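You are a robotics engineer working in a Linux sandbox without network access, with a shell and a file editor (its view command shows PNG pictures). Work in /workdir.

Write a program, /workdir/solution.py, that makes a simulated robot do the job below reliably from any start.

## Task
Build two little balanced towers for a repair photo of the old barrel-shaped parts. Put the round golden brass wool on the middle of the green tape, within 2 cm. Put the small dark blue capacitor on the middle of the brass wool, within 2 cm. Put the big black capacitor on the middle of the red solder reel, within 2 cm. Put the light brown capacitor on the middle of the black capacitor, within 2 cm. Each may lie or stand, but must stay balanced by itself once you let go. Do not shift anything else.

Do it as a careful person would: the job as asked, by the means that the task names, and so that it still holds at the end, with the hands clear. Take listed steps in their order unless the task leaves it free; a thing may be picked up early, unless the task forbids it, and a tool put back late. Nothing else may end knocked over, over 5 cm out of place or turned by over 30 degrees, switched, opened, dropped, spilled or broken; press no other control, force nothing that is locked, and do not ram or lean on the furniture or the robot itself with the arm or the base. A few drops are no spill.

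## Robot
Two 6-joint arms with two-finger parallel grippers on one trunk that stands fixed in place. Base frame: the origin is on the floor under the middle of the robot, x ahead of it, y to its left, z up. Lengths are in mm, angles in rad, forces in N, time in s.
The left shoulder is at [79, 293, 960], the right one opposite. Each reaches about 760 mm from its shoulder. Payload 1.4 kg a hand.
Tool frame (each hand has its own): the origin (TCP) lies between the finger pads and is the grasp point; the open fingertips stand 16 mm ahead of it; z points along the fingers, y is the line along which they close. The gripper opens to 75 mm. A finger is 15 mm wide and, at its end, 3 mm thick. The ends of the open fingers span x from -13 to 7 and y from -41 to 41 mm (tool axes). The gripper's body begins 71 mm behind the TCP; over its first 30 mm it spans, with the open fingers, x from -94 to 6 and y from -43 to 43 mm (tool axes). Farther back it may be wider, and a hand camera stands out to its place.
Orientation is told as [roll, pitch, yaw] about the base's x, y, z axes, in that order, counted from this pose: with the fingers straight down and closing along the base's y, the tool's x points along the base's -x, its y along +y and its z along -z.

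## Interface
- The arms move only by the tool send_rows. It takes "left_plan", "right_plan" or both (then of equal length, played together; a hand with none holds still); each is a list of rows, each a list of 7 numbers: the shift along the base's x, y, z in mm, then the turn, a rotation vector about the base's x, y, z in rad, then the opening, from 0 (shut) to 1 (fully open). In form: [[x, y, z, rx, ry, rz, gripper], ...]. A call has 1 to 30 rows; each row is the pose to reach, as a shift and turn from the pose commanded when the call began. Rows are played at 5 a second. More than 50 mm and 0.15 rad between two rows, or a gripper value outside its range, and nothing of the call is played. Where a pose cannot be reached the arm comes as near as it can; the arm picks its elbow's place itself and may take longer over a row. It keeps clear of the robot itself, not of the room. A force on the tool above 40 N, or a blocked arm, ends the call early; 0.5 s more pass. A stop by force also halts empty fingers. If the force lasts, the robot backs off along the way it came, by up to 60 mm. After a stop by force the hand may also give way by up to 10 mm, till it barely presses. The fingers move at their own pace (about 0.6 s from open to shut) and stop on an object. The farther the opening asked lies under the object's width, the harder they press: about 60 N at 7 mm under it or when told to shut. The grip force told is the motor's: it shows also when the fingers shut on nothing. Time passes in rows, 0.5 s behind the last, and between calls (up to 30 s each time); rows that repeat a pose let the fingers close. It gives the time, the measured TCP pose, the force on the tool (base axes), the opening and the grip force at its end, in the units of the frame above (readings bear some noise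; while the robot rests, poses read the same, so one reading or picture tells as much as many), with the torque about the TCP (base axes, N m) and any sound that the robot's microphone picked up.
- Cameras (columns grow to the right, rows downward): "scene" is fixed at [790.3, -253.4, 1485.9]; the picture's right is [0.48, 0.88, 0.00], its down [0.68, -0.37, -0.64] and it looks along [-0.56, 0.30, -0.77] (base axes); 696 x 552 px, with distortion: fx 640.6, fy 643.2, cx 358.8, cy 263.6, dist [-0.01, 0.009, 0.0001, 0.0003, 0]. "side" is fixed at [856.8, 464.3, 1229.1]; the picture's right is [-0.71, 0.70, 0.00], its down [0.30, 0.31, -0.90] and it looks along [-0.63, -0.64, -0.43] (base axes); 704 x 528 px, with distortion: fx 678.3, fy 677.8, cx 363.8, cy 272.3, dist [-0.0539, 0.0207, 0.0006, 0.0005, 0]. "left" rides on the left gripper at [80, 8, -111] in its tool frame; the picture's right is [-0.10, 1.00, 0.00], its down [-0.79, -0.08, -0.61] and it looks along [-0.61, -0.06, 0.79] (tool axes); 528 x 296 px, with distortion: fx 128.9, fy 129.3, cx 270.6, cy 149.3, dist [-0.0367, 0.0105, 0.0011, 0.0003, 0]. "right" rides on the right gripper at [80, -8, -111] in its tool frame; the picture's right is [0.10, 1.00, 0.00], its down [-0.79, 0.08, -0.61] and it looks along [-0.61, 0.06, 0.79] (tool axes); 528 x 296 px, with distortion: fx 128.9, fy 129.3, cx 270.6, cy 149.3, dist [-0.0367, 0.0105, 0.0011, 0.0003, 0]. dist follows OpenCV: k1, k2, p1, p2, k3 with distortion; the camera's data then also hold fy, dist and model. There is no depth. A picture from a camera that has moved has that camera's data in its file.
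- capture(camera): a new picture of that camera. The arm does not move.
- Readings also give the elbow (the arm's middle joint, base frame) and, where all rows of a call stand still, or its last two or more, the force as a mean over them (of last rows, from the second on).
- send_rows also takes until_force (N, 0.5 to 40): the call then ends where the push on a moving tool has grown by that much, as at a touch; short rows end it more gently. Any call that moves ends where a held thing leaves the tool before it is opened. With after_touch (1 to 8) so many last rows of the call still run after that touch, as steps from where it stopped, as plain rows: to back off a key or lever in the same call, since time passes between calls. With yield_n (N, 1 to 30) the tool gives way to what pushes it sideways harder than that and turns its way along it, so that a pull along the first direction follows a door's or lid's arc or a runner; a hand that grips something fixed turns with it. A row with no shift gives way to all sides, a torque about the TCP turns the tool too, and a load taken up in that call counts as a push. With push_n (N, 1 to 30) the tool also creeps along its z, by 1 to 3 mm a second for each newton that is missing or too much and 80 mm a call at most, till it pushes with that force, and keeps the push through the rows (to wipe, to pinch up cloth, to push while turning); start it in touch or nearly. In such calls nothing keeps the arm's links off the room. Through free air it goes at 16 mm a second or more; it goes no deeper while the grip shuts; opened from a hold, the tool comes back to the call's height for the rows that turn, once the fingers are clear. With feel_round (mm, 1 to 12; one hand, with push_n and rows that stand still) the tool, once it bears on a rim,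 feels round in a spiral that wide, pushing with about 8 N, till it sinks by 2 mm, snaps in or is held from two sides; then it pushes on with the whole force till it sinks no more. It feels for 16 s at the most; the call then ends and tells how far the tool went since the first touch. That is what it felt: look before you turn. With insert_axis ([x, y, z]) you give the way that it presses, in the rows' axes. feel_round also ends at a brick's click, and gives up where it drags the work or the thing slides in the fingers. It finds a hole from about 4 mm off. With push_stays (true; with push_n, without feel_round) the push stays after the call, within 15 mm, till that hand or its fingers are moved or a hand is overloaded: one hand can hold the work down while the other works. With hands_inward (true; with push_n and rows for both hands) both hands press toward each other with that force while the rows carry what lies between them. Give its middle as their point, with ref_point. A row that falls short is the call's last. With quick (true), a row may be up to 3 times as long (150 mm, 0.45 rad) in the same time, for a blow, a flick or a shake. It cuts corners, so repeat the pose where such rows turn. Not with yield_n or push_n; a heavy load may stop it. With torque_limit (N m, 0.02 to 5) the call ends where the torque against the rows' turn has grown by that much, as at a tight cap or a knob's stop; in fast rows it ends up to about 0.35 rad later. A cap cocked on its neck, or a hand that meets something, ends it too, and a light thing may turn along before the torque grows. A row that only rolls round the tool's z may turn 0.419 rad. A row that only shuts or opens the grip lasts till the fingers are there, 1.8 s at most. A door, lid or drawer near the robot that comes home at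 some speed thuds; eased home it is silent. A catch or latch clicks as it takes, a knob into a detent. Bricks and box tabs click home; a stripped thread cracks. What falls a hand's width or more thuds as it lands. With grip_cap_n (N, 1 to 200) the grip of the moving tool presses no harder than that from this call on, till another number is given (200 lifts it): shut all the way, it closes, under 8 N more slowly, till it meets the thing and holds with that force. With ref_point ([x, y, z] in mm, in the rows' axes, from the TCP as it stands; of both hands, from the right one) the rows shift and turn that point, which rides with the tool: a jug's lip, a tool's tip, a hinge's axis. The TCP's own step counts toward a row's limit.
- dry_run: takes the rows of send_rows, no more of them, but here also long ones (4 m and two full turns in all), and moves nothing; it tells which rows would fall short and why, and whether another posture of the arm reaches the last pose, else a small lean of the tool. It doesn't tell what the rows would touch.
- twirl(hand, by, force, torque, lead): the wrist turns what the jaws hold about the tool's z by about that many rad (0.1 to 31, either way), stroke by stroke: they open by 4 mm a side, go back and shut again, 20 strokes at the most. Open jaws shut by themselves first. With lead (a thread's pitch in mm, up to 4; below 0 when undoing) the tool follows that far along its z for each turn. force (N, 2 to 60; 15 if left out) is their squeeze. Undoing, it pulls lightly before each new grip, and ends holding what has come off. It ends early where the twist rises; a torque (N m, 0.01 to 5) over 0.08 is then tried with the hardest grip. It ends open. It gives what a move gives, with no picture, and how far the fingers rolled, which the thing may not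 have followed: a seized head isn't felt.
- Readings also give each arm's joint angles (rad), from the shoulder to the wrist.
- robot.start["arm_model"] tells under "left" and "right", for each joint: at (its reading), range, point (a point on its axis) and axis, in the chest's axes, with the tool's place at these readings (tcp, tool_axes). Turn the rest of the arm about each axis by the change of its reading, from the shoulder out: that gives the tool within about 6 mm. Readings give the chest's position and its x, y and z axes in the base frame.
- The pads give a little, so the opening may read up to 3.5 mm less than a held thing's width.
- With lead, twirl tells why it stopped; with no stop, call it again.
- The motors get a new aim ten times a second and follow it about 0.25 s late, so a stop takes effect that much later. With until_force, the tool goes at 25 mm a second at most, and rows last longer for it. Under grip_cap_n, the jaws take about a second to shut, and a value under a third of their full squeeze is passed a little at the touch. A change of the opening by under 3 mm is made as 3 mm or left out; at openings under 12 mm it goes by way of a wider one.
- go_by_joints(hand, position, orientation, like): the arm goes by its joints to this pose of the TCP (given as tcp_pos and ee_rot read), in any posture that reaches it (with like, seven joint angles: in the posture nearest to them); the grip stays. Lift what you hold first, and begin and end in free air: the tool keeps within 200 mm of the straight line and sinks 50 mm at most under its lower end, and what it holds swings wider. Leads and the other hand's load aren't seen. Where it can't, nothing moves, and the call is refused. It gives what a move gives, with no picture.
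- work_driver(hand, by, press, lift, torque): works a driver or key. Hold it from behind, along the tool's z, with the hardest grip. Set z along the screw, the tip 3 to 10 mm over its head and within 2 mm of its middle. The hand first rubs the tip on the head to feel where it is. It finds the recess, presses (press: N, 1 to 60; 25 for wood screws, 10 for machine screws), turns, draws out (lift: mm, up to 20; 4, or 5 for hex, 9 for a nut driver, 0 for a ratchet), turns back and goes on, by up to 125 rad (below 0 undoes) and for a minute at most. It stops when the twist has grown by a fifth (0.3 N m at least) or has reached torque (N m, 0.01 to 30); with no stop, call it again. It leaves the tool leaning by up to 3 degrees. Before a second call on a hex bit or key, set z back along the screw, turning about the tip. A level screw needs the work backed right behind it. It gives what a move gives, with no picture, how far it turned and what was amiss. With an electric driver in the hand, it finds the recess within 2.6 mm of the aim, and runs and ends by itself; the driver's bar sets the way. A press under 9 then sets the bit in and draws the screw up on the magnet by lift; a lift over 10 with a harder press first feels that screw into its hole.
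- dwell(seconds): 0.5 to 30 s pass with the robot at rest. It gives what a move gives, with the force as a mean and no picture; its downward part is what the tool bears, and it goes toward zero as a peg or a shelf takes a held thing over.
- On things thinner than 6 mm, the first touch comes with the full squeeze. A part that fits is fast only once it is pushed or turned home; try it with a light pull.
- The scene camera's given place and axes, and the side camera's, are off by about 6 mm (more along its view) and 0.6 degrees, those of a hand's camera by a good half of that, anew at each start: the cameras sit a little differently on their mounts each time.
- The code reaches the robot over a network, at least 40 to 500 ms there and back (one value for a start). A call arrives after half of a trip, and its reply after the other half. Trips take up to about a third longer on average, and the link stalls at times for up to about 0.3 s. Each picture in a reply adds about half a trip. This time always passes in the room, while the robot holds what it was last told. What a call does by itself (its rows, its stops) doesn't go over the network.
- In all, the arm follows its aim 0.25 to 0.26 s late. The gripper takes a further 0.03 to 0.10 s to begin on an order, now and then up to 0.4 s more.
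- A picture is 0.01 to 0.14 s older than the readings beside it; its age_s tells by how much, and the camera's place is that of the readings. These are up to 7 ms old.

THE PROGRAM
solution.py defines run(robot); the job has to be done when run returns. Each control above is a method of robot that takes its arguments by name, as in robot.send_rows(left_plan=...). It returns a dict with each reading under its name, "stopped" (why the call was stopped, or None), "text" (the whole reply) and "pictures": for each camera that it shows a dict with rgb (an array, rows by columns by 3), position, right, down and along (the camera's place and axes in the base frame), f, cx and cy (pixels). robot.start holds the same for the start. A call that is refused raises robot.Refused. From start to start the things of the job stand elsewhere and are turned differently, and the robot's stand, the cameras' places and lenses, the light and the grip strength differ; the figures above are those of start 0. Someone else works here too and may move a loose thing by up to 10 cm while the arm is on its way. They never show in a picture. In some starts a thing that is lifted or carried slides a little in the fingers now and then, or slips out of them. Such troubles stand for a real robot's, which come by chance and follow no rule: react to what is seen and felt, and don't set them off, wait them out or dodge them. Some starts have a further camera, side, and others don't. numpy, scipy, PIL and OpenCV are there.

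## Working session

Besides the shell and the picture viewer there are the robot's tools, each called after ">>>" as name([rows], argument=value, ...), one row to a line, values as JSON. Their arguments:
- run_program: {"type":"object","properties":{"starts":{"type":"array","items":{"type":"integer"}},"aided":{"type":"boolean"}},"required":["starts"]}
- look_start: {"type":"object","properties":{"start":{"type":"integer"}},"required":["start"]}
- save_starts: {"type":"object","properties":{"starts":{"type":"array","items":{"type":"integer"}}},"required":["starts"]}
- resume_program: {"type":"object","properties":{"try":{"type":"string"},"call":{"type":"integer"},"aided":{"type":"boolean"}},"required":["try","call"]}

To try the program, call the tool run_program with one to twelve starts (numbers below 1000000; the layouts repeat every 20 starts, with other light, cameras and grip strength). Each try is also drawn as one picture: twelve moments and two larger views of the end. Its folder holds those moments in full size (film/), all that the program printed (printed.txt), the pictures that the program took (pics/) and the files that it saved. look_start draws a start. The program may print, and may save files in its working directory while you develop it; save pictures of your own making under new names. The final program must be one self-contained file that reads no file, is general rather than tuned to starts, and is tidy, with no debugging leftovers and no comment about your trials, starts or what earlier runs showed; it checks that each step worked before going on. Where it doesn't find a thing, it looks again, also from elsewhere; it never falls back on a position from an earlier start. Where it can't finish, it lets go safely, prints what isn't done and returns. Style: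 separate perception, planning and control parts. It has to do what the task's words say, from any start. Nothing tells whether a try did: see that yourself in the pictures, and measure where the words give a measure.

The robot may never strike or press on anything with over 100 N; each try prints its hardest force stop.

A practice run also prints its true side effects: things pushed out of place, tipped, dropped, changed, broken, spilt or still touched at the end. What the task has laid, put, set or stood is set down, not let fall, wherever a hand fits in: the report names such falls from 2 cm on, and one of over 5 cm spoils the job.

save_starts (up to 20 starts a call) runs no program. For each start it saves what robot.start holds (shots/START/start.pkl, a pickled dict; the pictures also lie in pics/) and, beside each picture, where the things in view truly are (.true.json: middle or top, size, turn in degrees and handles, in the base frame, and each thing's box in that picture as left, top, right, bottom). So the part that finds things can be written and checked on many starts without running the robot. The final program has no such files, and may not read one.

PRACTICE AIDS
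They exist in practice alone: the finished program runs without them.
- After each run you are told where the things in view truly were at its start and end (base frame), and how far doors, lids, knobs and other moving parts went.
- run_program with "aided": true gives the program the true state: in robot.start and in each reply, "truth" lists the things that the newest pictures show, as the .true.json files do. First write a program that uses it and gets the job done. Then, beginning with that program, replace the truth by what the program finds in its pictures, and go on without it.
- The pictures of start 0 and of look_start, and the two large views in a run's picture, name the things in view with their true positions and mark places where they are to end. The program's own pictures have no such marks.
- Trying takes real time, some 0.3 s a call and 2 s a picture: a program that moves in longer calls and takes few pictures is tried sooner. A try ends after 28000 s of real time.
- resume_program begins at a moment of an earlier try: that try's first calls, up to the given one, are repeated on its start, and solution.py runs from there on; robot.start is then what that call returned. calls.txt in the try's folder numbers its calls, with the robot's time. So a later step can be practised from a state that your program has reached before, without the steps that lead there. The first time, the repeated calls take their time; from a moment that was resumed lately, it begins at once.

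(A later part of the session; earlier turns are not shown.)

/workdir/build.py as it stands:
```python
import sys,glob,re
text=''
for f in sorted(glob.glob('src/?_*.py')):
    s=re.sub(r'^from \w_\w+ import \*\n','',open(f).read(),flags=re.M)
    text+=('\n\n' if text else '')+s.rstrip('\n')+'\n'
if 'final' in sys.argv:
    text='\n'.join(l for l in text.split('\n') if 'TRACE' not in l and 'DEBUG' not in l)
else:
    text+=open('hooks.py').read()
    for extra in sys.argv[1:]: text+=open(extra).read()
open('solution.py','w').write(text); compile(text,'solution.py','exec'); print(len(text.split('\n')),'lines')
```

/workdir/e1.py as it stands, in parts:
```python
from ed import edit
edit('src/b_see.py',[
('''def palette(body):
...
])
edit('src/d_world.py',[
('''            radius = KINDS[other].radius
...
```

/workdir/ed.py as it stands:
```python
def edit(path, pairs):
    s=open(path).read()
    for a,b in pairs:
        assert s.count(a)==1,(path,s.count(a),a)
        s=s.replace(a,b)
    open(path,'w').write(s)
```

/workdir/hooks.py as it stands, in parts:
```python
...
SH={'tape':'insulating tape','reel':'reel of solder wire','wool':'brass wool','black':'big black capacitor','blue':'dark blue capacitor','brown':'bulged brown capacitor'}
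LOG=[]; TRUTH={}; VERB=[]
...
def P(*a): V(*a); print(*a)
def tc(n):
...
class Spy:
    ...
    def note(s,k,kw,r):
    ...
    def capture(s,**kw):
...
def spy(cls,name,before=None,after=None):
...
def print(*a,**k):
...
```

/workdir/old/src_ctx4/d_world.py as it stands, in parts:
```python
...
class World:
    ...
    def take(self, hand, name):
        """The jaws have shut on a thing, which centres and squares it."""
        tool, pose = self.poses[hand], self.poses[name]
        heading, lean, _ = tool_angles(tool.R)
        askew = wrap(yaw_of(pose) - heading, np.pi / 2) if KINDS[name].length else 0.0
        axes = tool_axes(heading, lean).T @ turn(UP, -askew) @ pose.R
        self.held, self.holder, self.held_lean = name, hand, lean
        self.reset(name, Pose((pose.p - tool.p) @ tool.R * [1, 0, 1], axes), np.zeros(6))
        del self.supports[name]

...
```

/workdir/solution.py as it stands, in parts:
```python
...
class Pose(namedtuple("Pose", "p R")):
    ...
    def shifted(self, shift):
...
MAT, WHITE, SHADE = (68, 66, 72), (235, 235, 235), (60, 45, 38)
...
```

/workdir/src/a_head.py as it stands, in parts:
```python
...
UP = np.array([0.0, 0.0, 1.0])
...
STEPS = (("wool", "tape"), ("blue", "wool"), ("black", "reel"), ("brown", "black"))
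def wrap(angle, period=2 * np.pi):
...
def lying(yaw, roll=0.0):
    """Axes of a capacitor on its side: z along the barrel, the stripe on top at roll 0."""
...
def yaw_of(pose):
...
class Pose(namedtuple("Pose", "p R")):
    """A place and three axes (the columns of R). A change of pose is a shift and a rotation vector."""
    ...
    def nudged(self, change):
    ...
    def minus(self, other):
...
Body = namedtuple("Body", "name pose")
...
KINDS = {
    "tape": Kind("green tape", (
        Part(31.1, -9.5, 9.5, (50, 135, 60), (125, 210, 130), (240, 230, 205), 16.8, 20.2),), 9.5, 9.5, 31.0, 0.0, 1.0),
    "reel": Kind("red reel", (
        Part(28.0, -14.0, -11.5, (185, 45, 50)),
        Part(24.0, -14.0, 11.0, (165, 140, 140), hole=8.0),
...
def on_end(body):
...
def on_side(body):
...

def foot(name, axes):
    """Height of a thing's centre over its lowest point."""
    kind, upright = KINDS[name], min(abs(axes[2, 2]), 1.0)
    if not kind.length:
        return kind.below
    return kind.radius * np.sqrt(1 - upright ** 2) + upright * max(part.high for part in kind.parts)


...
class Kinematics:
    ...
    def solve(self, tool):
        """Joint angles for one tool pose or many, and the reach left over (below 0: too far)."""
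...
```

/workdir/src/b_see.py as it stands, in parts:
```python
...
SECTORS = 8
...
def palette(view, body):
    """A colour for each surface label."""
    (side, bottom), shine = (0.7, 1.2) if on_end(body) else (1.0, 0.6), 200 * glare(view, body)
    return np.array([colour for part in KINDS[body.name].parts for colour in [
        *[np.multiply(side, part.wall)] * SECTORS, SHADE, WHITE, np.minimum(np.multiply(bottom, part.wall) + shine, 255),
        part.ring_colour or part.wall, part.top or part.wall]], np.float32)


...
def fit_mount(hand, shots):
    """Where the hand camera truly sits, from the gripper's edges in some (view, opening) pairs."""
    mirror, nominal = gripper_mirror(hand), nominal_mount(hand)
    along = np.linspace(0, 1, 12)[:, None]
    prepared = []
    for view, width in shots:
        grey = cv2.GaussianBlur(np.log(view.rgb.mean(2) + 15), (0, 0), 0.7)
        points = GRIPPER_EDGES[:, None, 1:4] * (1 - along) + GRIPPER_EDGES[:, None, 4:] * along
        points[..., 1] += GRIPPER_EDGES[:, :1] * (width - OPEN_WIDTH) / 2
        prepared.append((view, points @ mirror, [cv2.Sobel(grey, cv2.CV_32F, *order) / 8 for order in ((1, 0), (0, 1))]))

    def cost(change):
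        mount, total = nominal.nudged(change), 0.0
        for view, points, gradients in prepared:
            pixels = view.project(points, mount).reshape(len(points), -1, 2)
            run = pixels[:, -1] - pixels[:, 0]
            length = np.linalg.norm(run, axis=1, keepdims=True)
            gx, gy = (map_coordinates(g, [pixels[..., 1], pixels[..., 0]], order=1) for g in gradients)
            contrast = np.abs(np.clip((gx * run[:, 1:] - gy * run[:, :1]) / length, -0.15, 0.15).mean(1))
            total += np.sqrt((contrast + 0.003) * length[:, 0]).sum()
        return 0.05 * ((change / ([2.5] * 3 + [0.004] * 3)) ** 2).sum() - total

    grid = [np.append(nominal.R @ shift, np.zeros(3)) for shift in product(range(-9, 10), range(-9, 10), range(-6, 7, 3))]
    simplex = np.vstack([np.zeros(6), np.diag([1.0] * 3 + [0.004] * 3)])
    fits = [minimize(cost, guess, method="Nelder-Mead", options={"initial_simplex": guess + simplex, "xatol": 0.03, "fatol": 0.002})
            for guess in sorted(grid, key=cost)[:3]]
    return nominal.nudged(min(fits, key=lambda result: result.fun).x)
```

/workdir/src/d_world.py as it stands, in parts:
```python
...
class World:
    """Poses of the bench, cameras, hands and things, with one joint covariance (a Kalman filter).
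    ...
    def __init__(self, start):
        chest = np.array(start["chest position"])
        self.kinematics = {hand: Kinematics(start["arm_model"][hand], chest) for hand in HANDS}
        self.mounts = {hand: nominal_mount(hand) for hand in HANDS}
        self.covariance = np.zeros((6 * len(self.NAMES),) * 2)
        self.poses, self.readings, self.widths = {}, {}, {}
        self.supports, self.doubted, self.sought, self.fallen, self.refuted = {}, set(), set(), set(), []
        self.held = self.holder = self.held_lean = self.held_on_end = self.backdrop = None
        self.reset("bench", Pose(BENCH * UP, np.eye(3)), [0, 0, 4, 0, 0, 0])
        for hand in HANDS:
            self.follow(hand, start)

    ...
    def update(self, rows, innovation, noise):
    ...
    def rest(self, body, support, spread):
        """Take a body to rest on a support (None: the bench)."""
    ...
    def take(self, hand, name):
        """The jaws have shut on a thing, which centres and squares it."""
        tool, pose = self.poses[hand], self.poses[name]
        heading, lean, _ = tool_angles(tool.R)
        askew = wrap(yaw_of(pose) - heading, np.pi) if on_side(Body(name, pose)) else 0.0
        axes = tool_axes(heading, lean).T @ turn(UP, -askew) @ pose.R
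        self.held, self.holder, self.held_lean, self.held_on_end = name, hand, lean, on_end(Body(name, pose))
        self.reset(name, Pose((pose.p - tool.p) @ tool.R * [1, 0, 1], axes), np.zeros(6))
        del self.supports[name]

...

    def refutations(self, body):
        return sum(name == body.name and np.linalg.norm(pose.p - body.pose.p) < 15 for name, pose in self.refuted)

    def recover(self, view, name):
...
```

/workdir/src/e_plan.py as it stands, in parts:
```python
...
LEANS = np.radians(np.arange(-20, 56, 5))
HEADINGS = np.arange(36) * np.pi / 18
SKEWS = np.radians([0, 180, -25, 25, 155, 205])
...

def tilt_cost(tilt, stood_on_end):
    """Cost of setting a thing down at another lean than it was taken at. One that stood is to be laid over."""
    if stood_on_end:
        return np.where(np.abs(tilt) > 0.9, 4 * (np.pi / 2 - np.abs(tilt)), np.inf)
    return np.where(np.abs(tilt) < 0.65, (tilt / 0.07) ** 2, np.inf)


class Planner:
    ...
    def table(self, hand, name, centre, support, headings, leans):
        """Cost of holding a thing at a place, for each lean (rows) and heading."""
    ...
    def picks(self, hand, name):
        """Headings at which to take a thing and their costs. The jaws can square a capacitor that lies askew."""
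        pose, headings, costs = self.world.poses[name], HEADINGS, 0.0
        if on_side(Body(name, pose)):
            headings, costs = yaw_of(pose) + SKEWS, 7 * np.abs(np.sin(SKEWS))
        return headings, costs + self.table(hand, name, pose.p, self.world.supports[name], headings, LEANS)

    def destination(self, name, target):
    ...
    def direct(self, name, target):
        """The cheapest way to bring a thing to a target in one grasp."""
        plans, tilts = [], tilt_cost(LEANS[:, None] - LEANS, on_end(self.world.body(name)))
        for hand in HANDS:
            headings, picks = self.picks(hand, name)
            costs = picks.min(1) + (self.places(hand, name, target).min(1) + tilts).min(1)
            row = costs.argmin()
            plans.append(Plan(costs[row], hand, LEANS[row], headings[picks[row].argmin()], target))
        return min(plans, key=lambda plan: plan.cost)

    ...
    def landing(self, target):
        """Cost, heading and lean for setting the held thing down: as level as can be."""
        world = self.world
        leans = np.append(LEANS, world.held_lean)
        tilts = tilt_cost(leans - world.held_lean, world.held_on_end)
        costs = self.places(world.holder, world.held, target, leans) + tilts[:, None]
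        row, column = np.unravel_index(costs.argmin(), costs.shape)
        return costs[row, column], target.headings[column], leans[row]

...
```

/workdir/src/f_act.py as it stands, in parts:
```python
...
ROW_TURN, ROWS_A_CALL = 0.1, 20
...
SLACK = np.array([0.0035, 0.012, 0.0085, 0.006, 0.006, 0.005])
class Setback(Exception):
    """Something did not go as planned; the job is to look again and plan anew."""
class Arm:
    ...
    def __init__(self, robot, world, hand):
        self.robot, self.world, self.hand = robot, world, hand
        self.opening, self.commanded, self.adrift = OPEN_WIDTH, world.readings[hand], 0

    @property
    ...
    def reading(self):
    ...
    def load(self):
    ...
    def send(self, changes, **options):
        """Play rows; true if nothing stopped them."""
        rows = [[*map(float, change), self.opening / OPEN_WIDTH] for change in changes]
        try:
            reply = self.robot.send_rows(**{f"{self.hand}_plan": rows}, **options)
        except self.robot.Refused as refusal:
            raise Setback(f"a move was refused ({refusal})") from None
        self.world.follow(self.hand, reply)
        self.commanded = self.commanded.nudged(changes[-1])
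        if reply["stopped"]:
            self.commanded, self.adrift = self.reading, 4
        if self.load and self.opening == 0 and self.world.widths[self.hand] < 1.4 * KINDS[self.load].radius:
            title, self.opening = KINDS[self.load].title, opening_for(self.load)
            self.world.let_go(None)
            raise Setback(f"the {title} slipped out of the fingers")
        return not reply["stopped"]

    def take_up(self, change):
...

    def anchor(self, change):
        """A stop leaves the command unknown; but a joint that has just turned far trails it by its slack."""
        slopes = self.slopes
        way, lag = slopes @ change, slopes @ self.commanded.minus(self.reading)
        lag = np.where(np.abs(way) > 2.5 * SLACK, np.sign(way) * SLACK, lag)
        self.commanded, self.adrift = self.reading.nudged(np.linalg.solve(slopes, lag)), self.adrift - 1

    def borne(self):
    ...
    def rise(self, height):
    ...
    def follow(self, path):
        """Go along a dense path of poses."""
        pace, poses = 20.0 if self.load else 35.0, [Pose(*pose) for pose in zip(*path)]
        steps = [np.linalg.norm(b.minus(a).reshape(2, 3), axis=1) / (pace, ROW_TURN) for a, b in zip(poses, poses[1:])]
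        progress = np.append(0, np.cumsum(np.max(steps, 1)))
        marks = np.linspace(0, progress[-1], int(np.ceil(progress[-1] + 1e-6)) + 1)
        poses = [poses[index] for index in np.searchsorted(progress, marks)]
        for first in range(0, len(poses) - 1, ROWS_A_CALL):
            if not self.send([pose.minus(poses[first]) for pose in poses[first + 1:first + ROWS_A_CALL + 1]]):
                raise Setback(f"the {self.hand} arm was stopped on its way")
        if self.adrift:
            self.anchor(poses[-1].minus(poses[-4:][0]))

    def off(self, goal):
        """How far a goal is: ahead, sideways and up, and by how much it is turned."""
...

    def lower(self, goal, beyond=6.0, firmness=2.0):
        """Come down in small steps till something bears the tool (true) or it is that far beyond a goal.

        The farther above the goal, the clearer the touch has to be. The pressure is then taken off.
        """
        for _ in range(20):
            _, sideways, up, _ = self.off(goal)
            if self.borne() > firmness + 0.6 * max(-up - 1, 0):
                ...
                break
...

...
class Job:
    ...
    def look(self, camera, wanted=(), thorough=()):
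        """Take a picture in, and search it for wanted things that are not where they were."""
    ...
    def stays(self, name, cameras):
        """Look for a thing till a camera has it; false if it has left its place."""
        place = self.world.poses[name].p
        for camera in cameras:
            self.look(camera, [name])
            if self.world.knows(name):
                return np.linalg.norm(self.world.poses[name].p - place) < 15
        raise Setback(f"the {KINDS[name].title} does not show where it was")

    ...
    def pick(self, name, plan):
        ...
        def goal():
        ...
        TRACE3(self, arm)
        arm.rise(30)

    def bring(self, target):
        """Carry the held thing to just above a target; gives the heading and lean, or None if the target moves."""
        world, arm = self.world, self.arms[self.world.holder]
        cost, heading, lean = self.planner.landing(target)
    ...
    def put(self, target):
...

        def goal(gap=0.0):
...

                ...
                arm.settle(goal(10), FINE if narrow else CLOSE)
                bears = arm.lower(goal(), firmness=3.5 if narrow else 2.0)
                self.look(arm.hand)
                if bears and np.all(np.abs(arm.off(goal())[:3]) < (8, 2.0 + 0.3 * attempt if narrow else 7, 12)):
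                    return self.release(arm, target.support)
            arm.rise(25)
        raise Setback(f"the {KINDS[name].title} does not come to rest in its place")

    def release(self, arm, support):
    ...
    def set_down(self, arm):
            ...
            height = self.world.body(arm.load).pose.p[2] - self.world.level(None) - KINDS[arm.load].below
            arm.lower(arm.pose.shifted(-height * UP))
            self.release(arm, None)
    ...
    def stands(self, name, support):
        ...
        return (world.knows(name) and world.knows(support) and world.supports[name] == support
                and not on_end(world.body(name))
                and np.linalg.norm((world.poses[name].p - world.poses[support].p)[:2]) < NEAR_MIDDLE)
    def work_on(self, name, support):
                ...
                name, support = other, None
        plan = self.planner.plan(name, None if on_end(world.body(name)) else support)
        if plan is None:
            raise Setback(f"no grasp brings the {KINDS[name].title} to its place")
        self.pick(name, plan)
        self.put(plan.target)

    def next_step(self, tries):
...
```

```bash
cd /workdir && python3 - <<'E'
import glob,pickle,collections
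c=collections.Counter()
for d in sorted(glob.glob('runs/01[6-9]_*')+glob.glob('runs/021_*')):
    try: L,_=pickle.load(open(d+'/log.pkl','rb'))
    except Exception: continue
    for k,kw,r in L:
        if k=='send_rows': c[str(r['stopped'])[:80]]+=1
print(c)
E
cat > e2.py <<'E'
from ed import edit
edit('src/f_act.py',[
("OPEN_WIDTH, world.readings[hand], 0\n","OPEN_WIDTH, world.readings[hand], False\n"),
('''        """Play rows; true if nothing stopped them."""
''','''        """Play rows, and check that they ran through and that the load is still there."""
'''),
("self.commanded, self.adrift = self.reading, 4","self.commanded, self.adrift = self.reading, True"),
('''        return not reply["stopped"]
''','''        if reply["stopped"]:
            raise Setback(f"the {self.hand} arm was stopped ({reply['stopped']})")
'''),
('''    def anchor(self, change):
        """A stop leaves the command unknown; but a joint that has just turned far trails it by its slack."""
        slopes = self.slopes
        way, lag = slopes @ change, slopes @ self.commanded.minus(self.reading)
        lag = np.where(np.abs(way) > 2.5 * SLACK, np.sign(way) * SLACK, lag)
        self.commanded, self.adrift = self.reading.nudged(np.linalg.solve(slopes, lag)), self.adrift - 1
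''','''    def anchor(self):
        """Find the command, which a stop leaves unknown: going up and down again, the tool trails it equally."""
        upward = np.append(50 * UP, np.zeros(3)) + np.linalg.solve(self.slopes, SLACK * [6, 0, 0, 0, 6, 6])
        lags = []
        for change in (upward, -upward):
            self.send(np.outer(np.arange(1, 9) / 8, change))
            lags.append(self.commanded.minus(self.reading))
        self.commanded, self.adrift = self.commanded.nudged(-np.mean(lags, 0)), False
'''),
('''            if not self.send([pose.minus(poses[first]) for pose in poses[first + 1:first + ROWS_A_CALL + 1]]):
                raise Setback(f"the {self.hand} arm was stopped on its way")
        if self.adrift:
            self.anchor(poses[-1].minus(poses[-4:][0]))
''','''            self.send([pose.minus(poses[first]) for pose in poses[first + 1:first + ROWS_A_CALL + 1]])
'''),
('''                    arm.rise(30)
                if arm.load:
''','''                    arm.rise(30)
                if arm.adrift:
                    arm.anchor()
                if arm.load:
'''),
('''        self.pick(name, plan)
        self.put(plan.target)
''','''        world.attempts.append((world.body(name), plan))
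        self.pick(name, plan)
        world.attempts.pop()
        self.put(plan.target)
'''),
])
edit('src/d_world.py',[
("        self.supports, self.doubted, self.sought, self.fallen, self.refuted = {}, set(), set(), set(), []\n",
 "        self.supports, self.doubted, self.sought, self.fallen = {}, set(), set(), set()\n        self.refuted, self.attempts = [], []\n"),
('''    def refutations(self, body):
        return sum(name == body.name and np.linalg.norm(pose.p - body.pose.p) < 15 for name, pose in self.refuted)
''','''    def refutations(self, body):
        return sum(coincide(body, earlier) for earlier in self.refuted)
'''),
])
edit('src/a_head.py',[
('''def foot(name, axes):
''','''def coincide(body, other):
    return body.name == other.name and np.linalg.norm(body.pose.p - other.pose.p) < 15


def foot(name, axes):
'''),
])
edit('src/e_plan.py',[
('''        """Headings at which to take a thing and their costs. The jaws can square a capacitor that lies askew."""
        pose, headings, costs = self.world.poses[name], HEADINGS, 0.0
        if on_side(Body(name, pose)):
            headings, costs = yaw_of(pose) + SKEWS, 7 * np.abs(np.sin(SKEWS))
        return headings, costs + self.table(hand, name, pose.p, self.world.supports[name], headings, LEANS)
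''','''        """Headings at which to take a thing, and their costs; a grasp like one that failed there costs more.

        The jaws can square a capacitor that lies askew.
        """
        body, headings, costs = self.world.body(name), HEADINGS, 0.0
        if on_side(body):
            headings, costs = yaw_of(body.pose) + SKEWS, 7 * np.abs(np.sin(SKEWS))
        for earlier, plan in self.world.attempts:
            if plan.hand == hand and coincide(body, earlier):
                apart = np.hypot((LEANS[:, None] - plan.lean) / 0.3, wrap(headings - plan.heading) / 0.7)
                costs = costs + 1.5 * np.exp(-apart ** 2)
        return headings, costs + self.table(hand, name, body.pose.p, self.world.supports[name], headings, LEANS)
'''),
])
edit('src/f_act.py',[
('''        place = self.world.poses[name].p
        for camera in cameras:''','''        earlier = self.world.body(name)
        for camera in cameras:'''),
("return np.linalg.norm(self.world.poses[name].p - place) < 15","return coincide(self.world.body(name), earlier)"),
])
E
python3 e2.py; grep -n "adrift\|anchor" src/*.py hooks.py x_*.py
```

```text
Counter({'None': 1888})
src/f_act.py:21:        self.opening, self.commanded, self.adrift = OPEN_WIDTH, world.readings[hand], False
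src/f_act.py:52:            self.commanded, self.adrift = self.reading, True
src/f_act.py:67:    def anchor(self):
src/f_act.py:74:        self.commanded, self.adrift = self.commanded.nudged(-np.mean(lags, 0)), False
src/f_act.py:333:                if arm.adrift:
src/f_act.py:334:                    arm.anchor()
x_resume.py:13:spy(Arm,'__init__',after=lambda s,r,*a:setattr(s,'adrift',4))
```

```bash
cd /workdir && cat > x_resume.py <<'E'

# resume hook: build a full start from fresh readings; things that are on towers are seeded from the truth
_init=Spy.__init__
def _resume(s,r):
    st=dict(r.start)
    if 'arm_model' not in st: st['arm_model']=pickle.load(open('/workdir/shots/20/start.pkl','rb'))['arm_model']
    st.update(r.dwell(seconds=.5)); st['pictures']={}
    for c in('scene','side','left','right'):
        try: q=r.capture(camera=c); st['pictures'][c]=q['pictures'][c]; s.note('x',{},q)
        except r.Refused: pass
    LOG.clear(); s.r=r; s.start=st; s.Refused=r.Refused; s.n=0; s.note('start',{},st)
Spy.__init__=_resume
_rec=World.recover
def _seed(w,v,n):
    if n in('tape','reel','wool','black') and n not in w.sought:
        w.sought.add(n); w.rest(Body(n,Pose(tc(n),lying(np.radians(TRUTH[SH[n]]['yaw'])) if KINDS[n].length else np.eye(3))),{'wool':'tape','black':'reel'}.get(n),5.); return True
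    return _rec(w,v,n)
World.recover=_seed
spy(Job,'calibrate',after=lambda s,r:[a.anchor() for a in s.arms.values() if a.adrift])
spy(Arm,'__init__',after=lambda s,r,*a:setattr(s,'adrift',True))
spy(Planner,'plan',after=lambda s,r,n,sup:P(VERB[-1]))
spy(Job,'put',after=lambda s,r,t:P(VERB[-1],{n:(tc(n).round().tolist(),TRUTH[SH[n]]['tilt']) for n in('blue','brown')}))
E
python3 build.py x_resume.py
```

```text
1747 lines
```

>>> resume_program(try="015_start20", call=377, aided=true)

```text
start 20: the program ran to its end; ended at 1047 s after 26 calls; force stops 0; side effects: none; picture: runs/022_start20/film.png
truly, at the start (base frame, mm): brass wool middle [407.0, -119.0, 794.0], turned -109.0 degrees; insulating tape middle [498.0, -146.0, 789.0], turned 173.0 degrees; dark blue capacitor middle [461.0, 140.0, 788.0], turned 165.0 degrees; big black capacitor middle [396.0, 77.0, 791.0], turned 25.0 degrees; reel of solder wire middle [510.0, -25.0, 794.0], turned 8.0 degrees; bulged brown capacitor middle [514.0, 119.0, 789.0], turned 108.0 degrees; white penlight cell middle [648.0, 18.0, 787.0], turned -138.0 degrees; green penlight cell middle [640.0, 80.0, 787.0], turned -66.0 degrees; green timing board middle [680.0, -160.0, 785.0], turned -90.0 degrees; cement resistor middle [650.0, -270.0, 784.0], turned -20.0 degrees; pliers middle [647.0, 261.0, 788.0], turned -106.0 degrees
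truly, at the end (base frame, mm): brass wool middle [503.0, -155.0, 813.0], turned -100.0 degrees; insulating tape middle [498.0, -146.0, 789.0], turned 173.0 degrees; dark blue capacitor middle [471.0, -117.0, 794.0], turned 170.0 degrees; big black capacitor middle [503.0, -30.0, 819.0], turned -42.0 degrees; reel of solder wire middle [511.0, -25.0, 794.0], turned 7.0 degrees; bulged brown capacitor middle [516.0, 16.0, 797.0], turned -118.0 degrees; dusting brush middle [637.0, 490.0, 788.0], turned -89.0 degrees
truly, parts that move: test socket switch turns from -12 (shut) to 12 (open) degrees: 12 at the start, 12 to 12 on the way, 12 at the end
   recover brown scene False
   recover blue scene False
   recover brown scene True [516.1  14.2 796.3] None roll 81 true [516.  16. 797.]
   recover blue scene True [ 471.  -119.5  792.1] None roll 63 true [ 469.3 -116.7  794. ]
PLAN blue None None call 8
Setback: no grasp brings the dark blue capacitor to its place.
PLAN blue None None call 9
Setback: no grasp brings the dark blue capacitor to its place.
PLAN blue None None call 10
Setback: no grasp brings the dark blue capacitor to its place.
PLAN blue None None call 11
Setback: no grasp brings the dark blue capacitor to its place.
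PLAN blue None None call 12
Setback: no grasp brings the dark blue capacitor to its place.
PLAN blue None None call 13
Setback: no grasp brings the dark blue capacitor to its place.
PLAN blue None None call 14
Setback: no grasp brings the dark blue capacitor to its place.
PLAN brown None None call 15
Setback: no grasp brings the light brown capacitor to its place.
PLAN brown None None call 16
Setback: no grasp brings the light brown capacitor to its place.
PLAN brown None None call 17
Setback: no grasp brings the light brown capacitor to its place.
PLAN brown None None call 18
Setback: no grasp brings the light brown capacitor to its place.
PLAN brown None None call 19
Setback: no grasp brings the light brown capacitor to its place.
PLAN brown None None call 20
Setback: no grasp brings the light brown capacitor to its place.
PLAN brown None None call 21
Setback: no grasp brings the light brown capacitor to its place.
NOT DONE: the dark blue capacitor on the middle of the brass wool.
NOT DONE: the light brown capacitor on the middle of the big black capacitor.
```

```bash
cd /workdir && cat > e3.py <<'E'
from ed import edit
edit('src/a_head.py',[
('''def coincide(body, other):
''','''def must_be_laid_over(body):
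    """A capacitor on end has its leads up, so it can bear nothing."""
    return on_end(body) and any(lower == body.name for _, lower in STEPS)


def coincide(body, other):
'''),
])
edit('src/d_world.py',[
("self.held = self.holder = self.held_lean = self.held_on_end = self.backdrop = None","self.held = self.holder = self.held_lean = self.laying_over = self.backdrop = None"),
("        self.held, self.holder, self.held_lean, self.held_on_end = name, hand, lean, on_end(Body(name, pose))\n",
 "        self.held, self.holder, self.held_lean = name, hand, lean\n        self.laying_over = must_be_laid_over(Body(name, pose))\n"),
])
edit('src/e_plan.py',[
('''def tilt_cost(tilt, stood_on_end):
    """Cost of setting a thing down at another lean than it was taken at. One that stood is to be laid over."""
    if stood_on_end:''','''def tilt_cost(tilt, laying_over):
    """Cost of setting a thing down at another lean than it was taken at."""
    if laying_over:'''),
("LEANS, on_end(self.world.body(name)))","LEANS, must_be_laid_over(self.world.body(name)))"),
("world.held_on_end)","world.laying_over)"),
])
edit('src/f_act.py',[
("and not on_end(world.body(name))","and not must_be_laid_over(world.body(name))"),
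("None if on_end(world.body(name)) else support","None if must_be_laid_over(world.body(name)) else support"),
])
E
python3 e3.py; cat >> x_resume.py <<'E'
spy(Planner,'__init__',after=lambda s,r,w:setattr(s,'footprint',cv2.convexHull(np.float32([(407,-119),(498,-146),(461,140),(396,77),(510,-25),(514,119)]))))
E
python3 build.py x_resume.py
```

```text
1754 lines
```

>>> resume_program(try="015_start20", call=377, aided=true)

```text
start 20: the program ran to its end; ended at 1111 s after 75 calls; force stops 0; side effects: none; picture: runs/023_start20/film.png
truly, at the start (base frame, mm): brass wool middle [407.0, -119.0, 794.0], turned -109.0 degrees; insulating tape middle [498.0, -146.0, 789.0], turned 173.0 degrees; dark blue capacitor middle [461.0, 140.0, 788.0], turned 165.0 degrees; big black capacitor middle [396.0, 77.0, 791.0], turned 25.0 degrees; reel of solder wire middle [510.0, -25.0, 794.0], turned 8.0 degrees; bulged brown capacitor middle [514.0, 119.0, 789.0], turned 108.0 degrees; white penlight cell middle [648.0, 18.0, 787.0], turned -138.0 degrees; green penlight cell middle [640.0, 80.0, 787.0], turned -66.0 degrees; green timing board middle [680.0, -160.0, 785.0], turned -90.0 degrees; cement resistor middle [650.0, -270.0, 784.0], turned -20.0 degrees; pliers middle [647.0, 261.0, 788.0], turned -106.0 degrees
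truly, at the end (base frame, mm): brass wool middle [503.0, -157.0, 813.0], turned -99.0 degrees; insulating tape middle [499.0, -149.0, 789.0], turned 175.0 degrees; dark blue capacitor middle [498.0, -158.0, 842.0], turned 36.0 degrees; big black capacitor middle [503.0, -30.0, 819.0], turned -42.0 degrees; reel of solder wire middle [511.0, -25.0, 794.0], turned 7.0 degrees; bulged brown capacitor middle [504.0, -33.0, 847.0], turned 55.0 degrees; dusting brush middle [637.0, 490.0, 788.0], turned -89.0 degrees
truly, parts that move: test socket switch turns from -12 (shut) to 12 (open) degrees: 12 at the start, 12 to 12 on the way, 12 at the end; soldering station switch turns from -12 (shut) to 12 (open) degrees: -12 at the start, -12 to -12 on the way, -12 at the end; flux remover spray trigger turns from 0 (shut) to 20 (open) degrees: -0 at the start, -0 to -0 on the way, -0 at the end; temperature dial turns from -120 (shut) to 120 (open) degrees: -120 at the start, -120 to -120 on the way, -120 at the end; desk fan speed dial turns from 0 (shut) to 120 (open) degrees: 0 at the start, 0 to 0 on the way, 0 at the end
   recover brown scene False
   recover blue scene False
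   recover brown scene True [516.4  13.8 796.7] None roll -91 true [516.  16. 797.]
   recover blue scene True [ 471.4 -119.8  792.5] None roll 84 true [ 469.3 -116.7  794. ]
PLAN blue wool ('right', 'cost 1.8 lean 20 head -50', 'wool') call 8
   laid blue est [-2.6  0.1  4.4] true [-3.4  1.2  6.3] tilt 90 roll 13 known True {'blue': ([499.0, -157.0, 842.0], 90), 'brown': ([516.0, 16.0, 797.0], 90)}
PLAN brown black ('left', 'cost 0.9 lean 30 head -80', 'black') call 40
   laid brown est [ 1.3 -1.   8.3] true [ 0.8 -1.6  8. ] tilt 90 roll -69 known True {'blue': ([499.0, -157.0, 842.0], 90), 'brown': ([504.0, -33.0, 847.0], 90)}
```

```bash
cd /workdir && echo 'must_be_laid_over=on_end' > x_flop.py && python3 build.py x_resume.py x_flop.py
```

```text
1755 lines
```

>>> resume_program(try="015_start20", call=377, aided=true)

```text
start 20: the program ran to its end; ended at 1396 s after 225 calls; force stops 0; side effects: none; picture: runs/024_start20/film.png
truly, at the start (base frame, mm): brass wool middle [407.0, -119.0, 794.0], turned -109.0 degrees; insulating tape middle [498.0, -146.0, 789.0], turned 173.0 degrees; dark blue capacitor middle [461.0, 140.0, 788.0], turned 165.0 degrees; big black capacitor middle [396.0, 77.0, 791.0], turned 25.0 degrees; reel of solder wire middle [510.0, -25.0, 794.0], turned 8.0 degrees; bulged brown capacitor middle [514.0, 119.0, 789.0], turned 108.0 degrees; white penlight cell middle [648.0, 18.0, 787.0], turned -138.0 degrees; green penlight cell middle [640.0, 80.0, 787.0], turned -66.0 degrees; green timing board middle [680.0, -160.0, 785.0], turned -90.0 degrees; cement resistor middle [650.0, -270.0, 784.0], turned -20.0 degrees; pliers middle [647.0, 261.0, 788.0], turned -106.0 degrees
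truly, at the end (base frame, mm): brass wool middle [503.0, -158.0, 813.0], turned -97.0 degrees; insulating tape middle [498.0, -151.0, 789.0], turned 177.0 degrees; dark blue capacitor middle [503.0, -158.0, 836.0], turned -161.0 degrees; big black capacitor middle [503.0, -30.0, 819.0], turned -43.0 degrees; reel of solder wire middle [511.0, -25.0, 794.0], turned 6.0 degrees; bulged brown capacitor middle [506.0, -31.0, 839.0], turned -43.0 degrees; dusting brush middle [637.0, 490.0, 788.0], turned -89.0 degrees
truly, parts that move: test socket switch turns from -12 (shut) to 12 (open) degrees: 12 at the start, 12 to 12 on the way, 12 at the end; desk fan speed dial turns from 0 (shut) to 120 (open) degrees: 0 at the start, 0 to 0 on the way, 0 at the end; soldering station switch turns from -12 (shut) to 12 (open) degrees: -12 at the start, -12 to -12 on the way, -12 at the end; temperature dial turns from -120 (shut) to 120 (open) degrees: -120 at the start, -120 to -120 on the way, -120 at the end; desk fan vanes turns from 0 (shut) to 180 (open) degrees: 0 at the start, 0 to 0 on the way, 0 at the end; flux remover spray trigger turns from 0 (shut) to 20 (open) degrees: -0 at the start, -0 to -0 on the way, -0 at the end
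   recover brown scene False
   recover blue scene False
   recover brown scene True [516.1  14.1 796.4] None roll 87 true [516.  16. 797.]
   recover blue scene True [ 471.  -119.6  792.2] None roll 84 true [ 469.3 -116.7  794. ]
PLAN blue None ('left', 'cost 5.6 lean 45 head -50', array([442.5,  62.5])) call 8
   let go blue  held [-0.5  0.  12.5] call 86
   laid blue  roll 0 known True {'blue': ([442.0, 65.0, 788.0], 0), 'brown': ([516.0, 16.0, 797.0], 90)}
PLAN blue wool ('right', 'cost 0.2 lean 20 head 79', 'wool') call 90
   laid blue est [-2.3 -0.4  0. ] true [-1.7  0.   0.3] tilt 0 roll 0 known True {'blue': ([501.0, -159.0, 836.0], 0), 'brown': ([516.0, 16.0, 797.0], 90)}
PLAN brown None ('left', 'cost 4.7 lean 45 head -80', array([442.5,  62.5])) call 124
   recover brown left False
Setback: the light brown capacitor does not show where it was.
PLAN brown None ('right', 'cost 5.4 lean 35 head 60', array([417.5, -37.5])) call 136
Setback: the light brown capacitor does not lie as it did.
   recover brown scene True [514.6  14.1 795.1] None roll -100 true [516.  16. 797.]
PLAN brown None ('left', 'cost 5.7 lean -20 head 80', array([492.5,  62.5])) call 141
   let go brown  held [-0.6  0.  12. ] call 178
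   laid brown  roll 135 known True {'blue': ([501.0, -159.0, 836.0], 0), 'brown': ([491.0, 65.0, 789.0], 135)}
PLAN brown black ('left', 'cost 0.5 lean 25 head -28', 'black') call 182
   laid brown est [-1.   1.2  0.9] true [0.9 1.3 0. ] tilt 135 roll 135 known True {'blue': ([501.0, -159.0, 836.0], 0), 'brown': ([506.0, -31.0, 839.0], 135)}
```

```bash
cd /workdir && sed -n '/PLAN blue None/,/laid blue/p' runs/024_start20/verb.txt | grep -v "^      [a-z]* *sc\|capture\|seen\|quality" | paste -sd' ' | sed 's/ #/\n#/g' | sed 's/  */ /g; s/deg \[[^]]*\]//' | cut -c1-170 | sed -n '14,48p'; sed -n '/PLAN brown None/,/Setback/p' runs/024_start20/verb.txt | grep "brown\|^#" | cut -c1-130 | head -32
```

```text
#24 l 20 [-12. 149.4 0. ] [-0.8 53.6 94. ] -> [458.6 27.9 885.5] F [8.8, -5.1, 0.9] w 15.4 
#25 l 6 [-11.5 39.7 0. ] [-12.8 5.8 29.3] -> [446.3 68.2 885.5] F [7.0, -2.4, 0.0] w 15.4 
#26 l 2 [ 0. 0. -36.6] [0. 0. 0.] -> [449.2 66.9 860. ] F [3.6, -2.4, 2.1] w 15.4 
#28 l 5 [ -6.6 -4.6 -32.5] [ 0.1 -0.3 -0.3] -> [443.9 65.2 827.3] F [-0.9, 1.4, 2.8] w 15.4 asked [ -6.1 -1.6 -31.9] miss [ 0. -0.8 -0.8]  borne -1.4
#30 l 2 [ -2.5 -1.5 -10. ] [ 0. -0.2 0. ] -> [441.4 63.7 818.6] F [0.8, -0.3, 2.5] w 15.4 asked [-2.6 -1.8 -8.5] miss [ 0.3 -0. -0.2]  borne -0.1
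#32 l 4 [-0.3 0.1 -4.2] [0. 0. 0.] -> [441.4 63.8 813.6] F [0.0, 0.5, 2.0] w 15.4 asked [-0. 0. -3.8] miss [ 0.1 0. -1.2]  borne -0.8
#33 l 4 [-0.1 0. -2.7] [0. 0.1 0. ] -> [440.6 63.7 810.9] F [-0.2, 0.2, 1.5] w 15.4 asked [-0. 0. -2.1] miss [-0.2 0.8 -0.6]  borne -0.8
#34 l 4 [ 4.6 -1.2 0.2] [-0.3 -0.7 -0. ] -> [441.2 63.2 807.9] F [-3.5, 1.6, 1.0] w 15.4 asked [ 0.7 -0.1 -2. ] miss [-0.4 0.1 -1. ]  borne -4.1
#35 l 4 [-3.1 1.2 -4.9] [0.2 0.5 0. ] -> [441.9 63.1 806.1] F [0.1, 1.4, 0.9] w 15.4 asked [ 0. -0. -2.] miss [ 0. -0.7 0.2]  borne -1.0
#36 l 4 [-0.3 0.1 -2.5] [0. 0.1 0. ] -> [441.3 63. 804.1] F [1.0, 0.6, 1.7] w 15.4 asked [-0. 0. -2.] miss [-0.2 0.6 0. ]  borne -0.5
#37 l 4 [-0.5 0.2 -2.9] [-0. -0. -0.] -> [441.1 63. 800.9] F [-3.2, 1.3, 1.1] w 15.4 asked [-0. 0. -2.] miss [-0. 0.2 -1.2]  borne -0.8
#39 l 4 [ 6.3 -2.5 38.7] [-0.7 -1.7 -0. ] -> [442.1 62.7 825.8] F [0.3, -0.1, -1.6] w 15.4 asked [ 0. 0. 25.] miss [-0.1 -1. -0.1]  borne -14.6
#40 l 1 [ 1.2 11. 16.4] [0.4 0.1 0. ] -> [441.3 68.7 843.2] F [0.2, -0.7, -2.8] w 15.4 
#42 l 3 [ -5.3 -5.7 -29.2] [0.7 1.8 0.1] -> [442.6 65.3 827.4] F [0.8, 0.4, 2.5] w 15.4 asked [ 1.1 -3.6 -15.9] miss [ 0.2 -0.2 0.1]  borne -0.2
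#44 l 2 [-2.1 -2.1 -9.9] [ 0. -0. -0.1] -> [441.1 63.6 817.4] F [0.7, 0.6, 1.1] w 15.4 asked [-1.3 -1.6 -8.9] miss [-0.2 0.2 -1.1]  borne -0.3
#46 l 4 [-0.5 0.2 -5. ] [-0. -0.1 -0. ] -> [440.9 63.4 812.6] F [0.8, -0.5, 2.5] w 15.4 asked [ 0. -0. -3.6] miss [-0.2 0.2 -1.2]  borne -0.0
#47 l 4 [ 0.2 -0.1 -2.5] [-0. -0.1 -0. ] -> [440.4 63.5 809.5] F [-0.7, 0.1, 1.4] w 15.4 asked [ 0. -0. -2.] miss [ 0. 0.5 -1.1]  borne -0.6
#48 l 4 [-0.3 0.1 -2.4] [0. 0. 0.] -> [441.2 63.1 807.4] F [0.0, 0.2, 1.6] w 15.4 asked [ 0. -0. -2.] miss [-0.3 -0.9 -0.1]  borne -0.3
#49 l 4 [-0.4 0.2 -3.2] [0.1 0.2 0. ] -> [440.3 63.5 804.8] F [0.2, 0.8, 1.4] w 15.4 asked [-0. 0. -2.] miss [ 0.2 1. -0.6]  borne 0.3
#50 l 4 [-0. 0. -2.8] [-0. -0.1 -0. ] -> [440.7 63.2 801.2] F [0.8, 1.3, 0.9] w 15.4 asked [ 0. -0. -2.] miss [-0.2 -0.4 -1.6]  borne -0.5
#52 l 4 [ 7.1 -2.8 38.7] [-0.7 -1.7 -0. ] -> [441.2 63.5 826.8] F [-0.2, 0.1, -2.9] w 15.4 asked [ 0. 0. 25.] miss [ 0.4 -0.4 0.6]  borne -13.7
#53 l 1 [ 2.1 10. 15.1] [ 0.2 -0.5 0.3] -> [442.7 69.9 842.2] F [-0.4, -0.4, -2.4] w 15.4 
#55 l 3 [ -7.1 -6. -28.3] [0.8 1.9 0. ] -> [442.1 65. 826.9] F [1.9, 0.6, 1.4] w 15.4 asked [ -0.8 -4.7 -14.9] miss [-0.1 -0.3 -0.4]  borne -0.4
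#57 l 2 [ -1.3 -1.3 -10. ] [ 0. -0.1 0. ] -> [440.7 64. 818.1] F [2.1, 0.1, 2.6] w 15.4 asked [-1. -1.3 -8.8] miss [0.3 0.4 0. ]  borne 0.8
#59 l 4 [ 0. 0. -4.] [0. 0. 0.] -> [440.8 63.3 814. ] F [0.9, 1.1, 2.2] w 15.4 asked [ 0. -0. -4.] miss [-0.7 -0.2 -0.1]  borne 0.7
#60 l 4 [-0.3 0.1 -3. ] [0. 0. 0.] -> [440.3 63.5 810.2] F [-0.5, 1.0, 1.7] w 15.4 asked [ 0. -0. -2.5] miss [ 0.1 0.5 -1.3]  borne -0.1
#61 l 4 [ 6. -1.8 1.5] [-0.4 -0.9 -0. ] -> [442.9 62.5 808.5] F [-5.0, 1.9, 0.9] w 15.4 asked [ 0.9 -0.2 -2. ] miss [-0.5 -1.9 0.3]  borne -3.3
#62 l 4 [-2.1 0.8 -4.5] [0.2 0.4 0. ] -> [443.3 62.5 805.9] F [-1.6, 0.9, 0.7] w 15.4 asked [-0. 0. -2.] miss [ 0.1 -0.4 -0.6]  borne -1.4
#63 l 4 [-0.5 0.2 -3.1] [0.1 0.2 0. ] -> [444.1 62. 804.2] F [0.4, 0.7, 1.6] w 15.4 asked [-0. 0. -2.] miss [-0.4 -0.9 0.3]  borne 0.0
#64 l 4 [ 0.3 -0.1 -2. ] [-0. -0.1 -0. ] -> [444.9 61.8 802.4] F [1.0, 0.4, 2.3] w 15.4 asked [-0. 0. -2.] miss [-0.1 -0.8 0.2]  borne 0.2
#65 l 4 [-0.2 0.1 -2.6] [0. 0.1 0. ] -> [443.3 62.2 800.7] F [-1.4, 0.6, 3.4] w 15.4 asked [-0. 0. -2.] miss [0.1 1.6 0.3]  borne 1.2
#67 l 4 [ 6. -2.4 40.4] [-0.6 -1.6 -0. ] -> [444.6 63.6 826.9] F [6.4, -3.0, -2.3] w 15.4 asked [ 0. 0. 25.] miss [ 1.6 -1. 1.2]  borne -13.1
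#69 l 2 [-5.2 1.5 -2.5] [0.2 0.5 0. ] -> [442.7 63.3 826.6] F [5.5, -1.8, -0.4] w 15.4 asked [-2.4 0.4 0. ] miss [-0.6 -0.6 -0.3]  borne -10.9
#71 l 2 [ -3.7 1.2 -19.8] [ 0.5 1.3 -0. ] -> [441.2 63.3 818.3] F [0.1, 0.1, 2.6] w 15.4 asked [-0.9 0.2 -8.8] miss [-0.3 0.6 0.5]  borne 0.6
#73 l 2 [-0.9 0.4 -4.3] [-0. -0. -0.] -> [439.7 63.8 812.9] F [-0.1, -0.1, 1.3] w 15.4 asked [ 0. 0. -2.2] miss [ 0.2 1.6 -3.2]  borne -0.5
PLAN brown None ('left', 'cost 4.7 lean 45 head -80', array([442.5,  62.5])) call 124
PLAN brown None ('left', 'cost 4.7 lean 45 head -80', array([442.5,  62.5])) call 124
#124 l 20 [ 228.9 -327.8 -150.3] [-12.5 -45.7 -98.2] -> [500.3 119.3 859.4] F [-6.9, 1.0, -0.3] w 34.5 
#125 l 2 [ -0.2 -48.6 -13.8] [-3.6 -1.2 -9.6] -> [500.2  70.3 847.5] F [-3.3, 1.6, 1.2] w 34.5 
#126 capture left
      brown sc 0.66 sur  1.1 nz  7.6 [-0.3  3.4  3.5] [-4.1 -0.2 -6.6] sd [0.2 0.2 2.2]
      brown sc 0.65 sur  0.9 nz  7.5 [-0.3  3.7  2.5] [-3.9 -0.9 -8.6] sd [0.2 0.3 2.6]
      brown sc 0.58 sur  1.1 nz  8.3 [-0.3  3.7  5.5] [ -0.7  -3.4 -12.5] sd [0.3 0.3 3. ]
      brown sc 0.23 sur  2.3 nz  7.7 [-0.7  4.2  7.8] [-3.4  2.9 18.8] sd [0.2 0.3 2.8]
      brown sc 0.59 sur  1.0 nz  7.9 [-0.5  4.   7.5] [ 1.5 -3.6  6.4] sd [0.2 0.3 2.9]
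      brown sc 0.22 sur  0.8 nz  7.9 [-0.4  3.9  6.4] [-2.1  3.1 -1.1] sd [0.2 0.3 2.7]
      brown sc 0.57 sur  2.6 nz  8.0 [-0.4  3.6  1.8] [ 2.9 -2.7 25.2] sd [0.2 0.3 2.7]
      brown sc 0.57 sur  0.8 nz  8.3 [-0.4  3.9  6. ] [ 2.2  3.5 -4. ] sd [0.3 0.3 3.3]
      brown sc 0.58 sur  0.8 nz  7.6 [-0.3  3.8  4.1] [ 3.8  1.4 -6.7] sd [0.2 0.3 2.9]
      brown sc 0.65 sur  0.9 nz  7.5 [-0.3  3.7  2.5] [-3.9 -0.9 -8.6] sd [0.2 0.3 2.6]
      brown sc 0.23 sur  2.3 nz  7.7 [-0.7  4.2  7.8] [-3.4  2.9 18.8] sd [0.2 0.3 2.8]
      brown sc 0.58 sur  1.1 nz  8.3 [-0.3  3.7  5.5] [ -0.7  -3.4 -12.5] sd [0.3 0.3 3. ]
      brown sc 0.22 sur  0.8 nz  7.9 [-0.4  3.9  6.4] [-2.1  3.1 -1.1] sd [0.2 0.3 2.7]
      brown sc 0.59 sur  1.0 nz  7.9 [-0.5  4.   7.5] [ 1.5 -3.6  6.4] sd [0.2 0.3 2.9]
      brown sc 0.57 sur  0.8 nz  8.3 [-0.4  3.9  6. ] [ 2.2  3.5 -4. ] sd [0.3 0.3 3.3]
      brown sc 0.57 sur  2.6 nz  8.0 [-0.4  3.6  1.8] [ 2.9 -2.7 25.2] sd [0.2 0.3 2.7]
      brown sc 0.58 sur  0.8 nz  7.6 [-0.3  3.8  4.1] [ 3.8  1.4 -6.7] sd [0.2 0.3 2.9]
      quality brown None 0.22 [0.56, 0.07, 0.13, -0.48, 0.0, 2.48]
#127 l 4 [ 11.1 -19.9 -15.3] [-0.3 -2.2 -1.9] -> [511.4  48.9 833.4] F [-10.5, 2.9, 0.1] w 34.5 
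#128 capture left
      brown sc 0.61 sur  0.9 nz  6.4 [0.5 0.2 4.4] [-2.1 -1.8  5.6] sd [0.2 0.2 2.2]
   seen ['black', 'brown', 'reel'] err [-0.3 -1.9 -1.2  1.4  1.9  1.5] 
#129 l 3 [ -3.7  -9.6 -19.5] [0.3 0.8 0.1] -> [511.5  36.  818.7] F [-1.0, 1.4, 2.7] w 34.5 
#130 capture left
      brown sc 0.19 sur  0.4 nz 10.2 [ 0.2  0.3 -0.3] [ 1.7 -0.6  0.6] sd [0.4 0.3 2.8]
      brown sc 0.22 sur  0.5 nz 10.9 [-0.3  0.8  0.3] [ 1.5 -0.4  7. ] sd [0.4 0.3 3.1]
      brown sc 0.13 sur  1.1 nz 10.3 [ 0.4  0.6 -1.2] [ 1.7  0.2 14.7] sd [0.4 0.3 3. ]
```

```bash
cd /workdir && cat > e4.py <<'E'
from ed import edit
edit('src/f_act.py',[
('''                bears = arm.lower(goal(), firmness=3.5 if narrow else 2.0)
                self.look(arm.hand)
                if bears and np.all(np.abs(arm.off(goal())[:3]) < (8, 2.0 + 0.3 * attempt if narrow else 7, 12)):
                    return self.release(arm, target.support)
''','''                depth = 6.0 + attempt if target.support else 20.0
                bears = arm.lower(goal(), depth, firmness=3.5 if narrow else 2.0)
                self.look(arm.hand)
                leeway = (8, 2.0 + 0.3 * attempt if narrow else 7, depth + 6)
                if bears and np.all(np.abs(arm.off(goal())[:3]) < leeway):
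                    return self.release(arm, target.support)
'''),
("        for _ in range(20):\n            _, sideways","        for _ in range(25):\n            _, sideways"),
("arm.lower(arm.pose.shifted(-height * UP))","arm.lower(arm.pose.shifted(-height * UP), 20.0)"),
("def lower(self, goal, beyond=6.0, firmness=2.0):","def lower(self, goal, beyond, firmness=2.0):"),
])
edit('src/b_see.py',[
('''        *[np.multiply(side, part.wall)] * SECTORS, SHADE, WHITE, np.minimum(np.multiply(bottom, part.wall) + shine, 255),
        part.ring_colour or part.wall, part.top or part.wall]], np.float32)
''','''        *[np.multiply(side, part.wall)] * SECTORS, SHADE, WHITE, np.multiply(bottom, part.wall) + shine,
        part.ring_colour or part.wall, part.top or part.wall]], np.float32).clip(0, 264)
'''),
('''        prepared.append((view, points @ mirror, [cv2.Sobel(grey, cv2.CV_32F, *order) / 8 for order in ((1, 0), (0, 1))]))
''','''        gradients = [cv2.Sobel(grey, cv2.CV_32F, *order) / 8 for order in ((1, 0), (0, 1))]
        prepared.append((view, points @ mirror, gradients))
'''),
('''    grid = [np.append(nominal.R @ shift, np.zeros(3)) for shift in product(range(-9, 10), range(-9, 10), range(-6, 7, 3))]
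    simplex = np.vstack([np.zeros(6), np.diag([1.0] * 3 + [0.004] * 3)])
    fits = [minimize(cost, guess, method="Nelder-Mead", options={"initial_simplex": guess + simplex, "xatol": 0.03, "fatol": 0.002})
            for guess in sorted(grid, key=cost)[:3]]
''','''    shifts = product(range(-9, 10), range(-9, 10), range(-6, 7, 3))
    grid = [np.append(nominal.R @ shift, np.zeros(3)) for shift in shifts]
    simplex = np.vstack([np.zeros(6), np.diag([1.0] * 3 + [0.004] * 3)])
    fits = [minimize(cost, guess, method="Nelder-Mead",
                     options={"initial_simplex": guess + simplex, "xatol": 0.03, "fatol": 0.002})
            for guess in sorted(grid, key=cost)[:3]]
'''),
(".clip(0, 264)",".clip(0, 255)"),
])
E
python3 e4.py; python3 build.py final; awk 'length>120{print FILENAME": "FNR": "length}' solution.py; python3 build.py x_slip.py
```

```text
1646 lines
1753 lines
```

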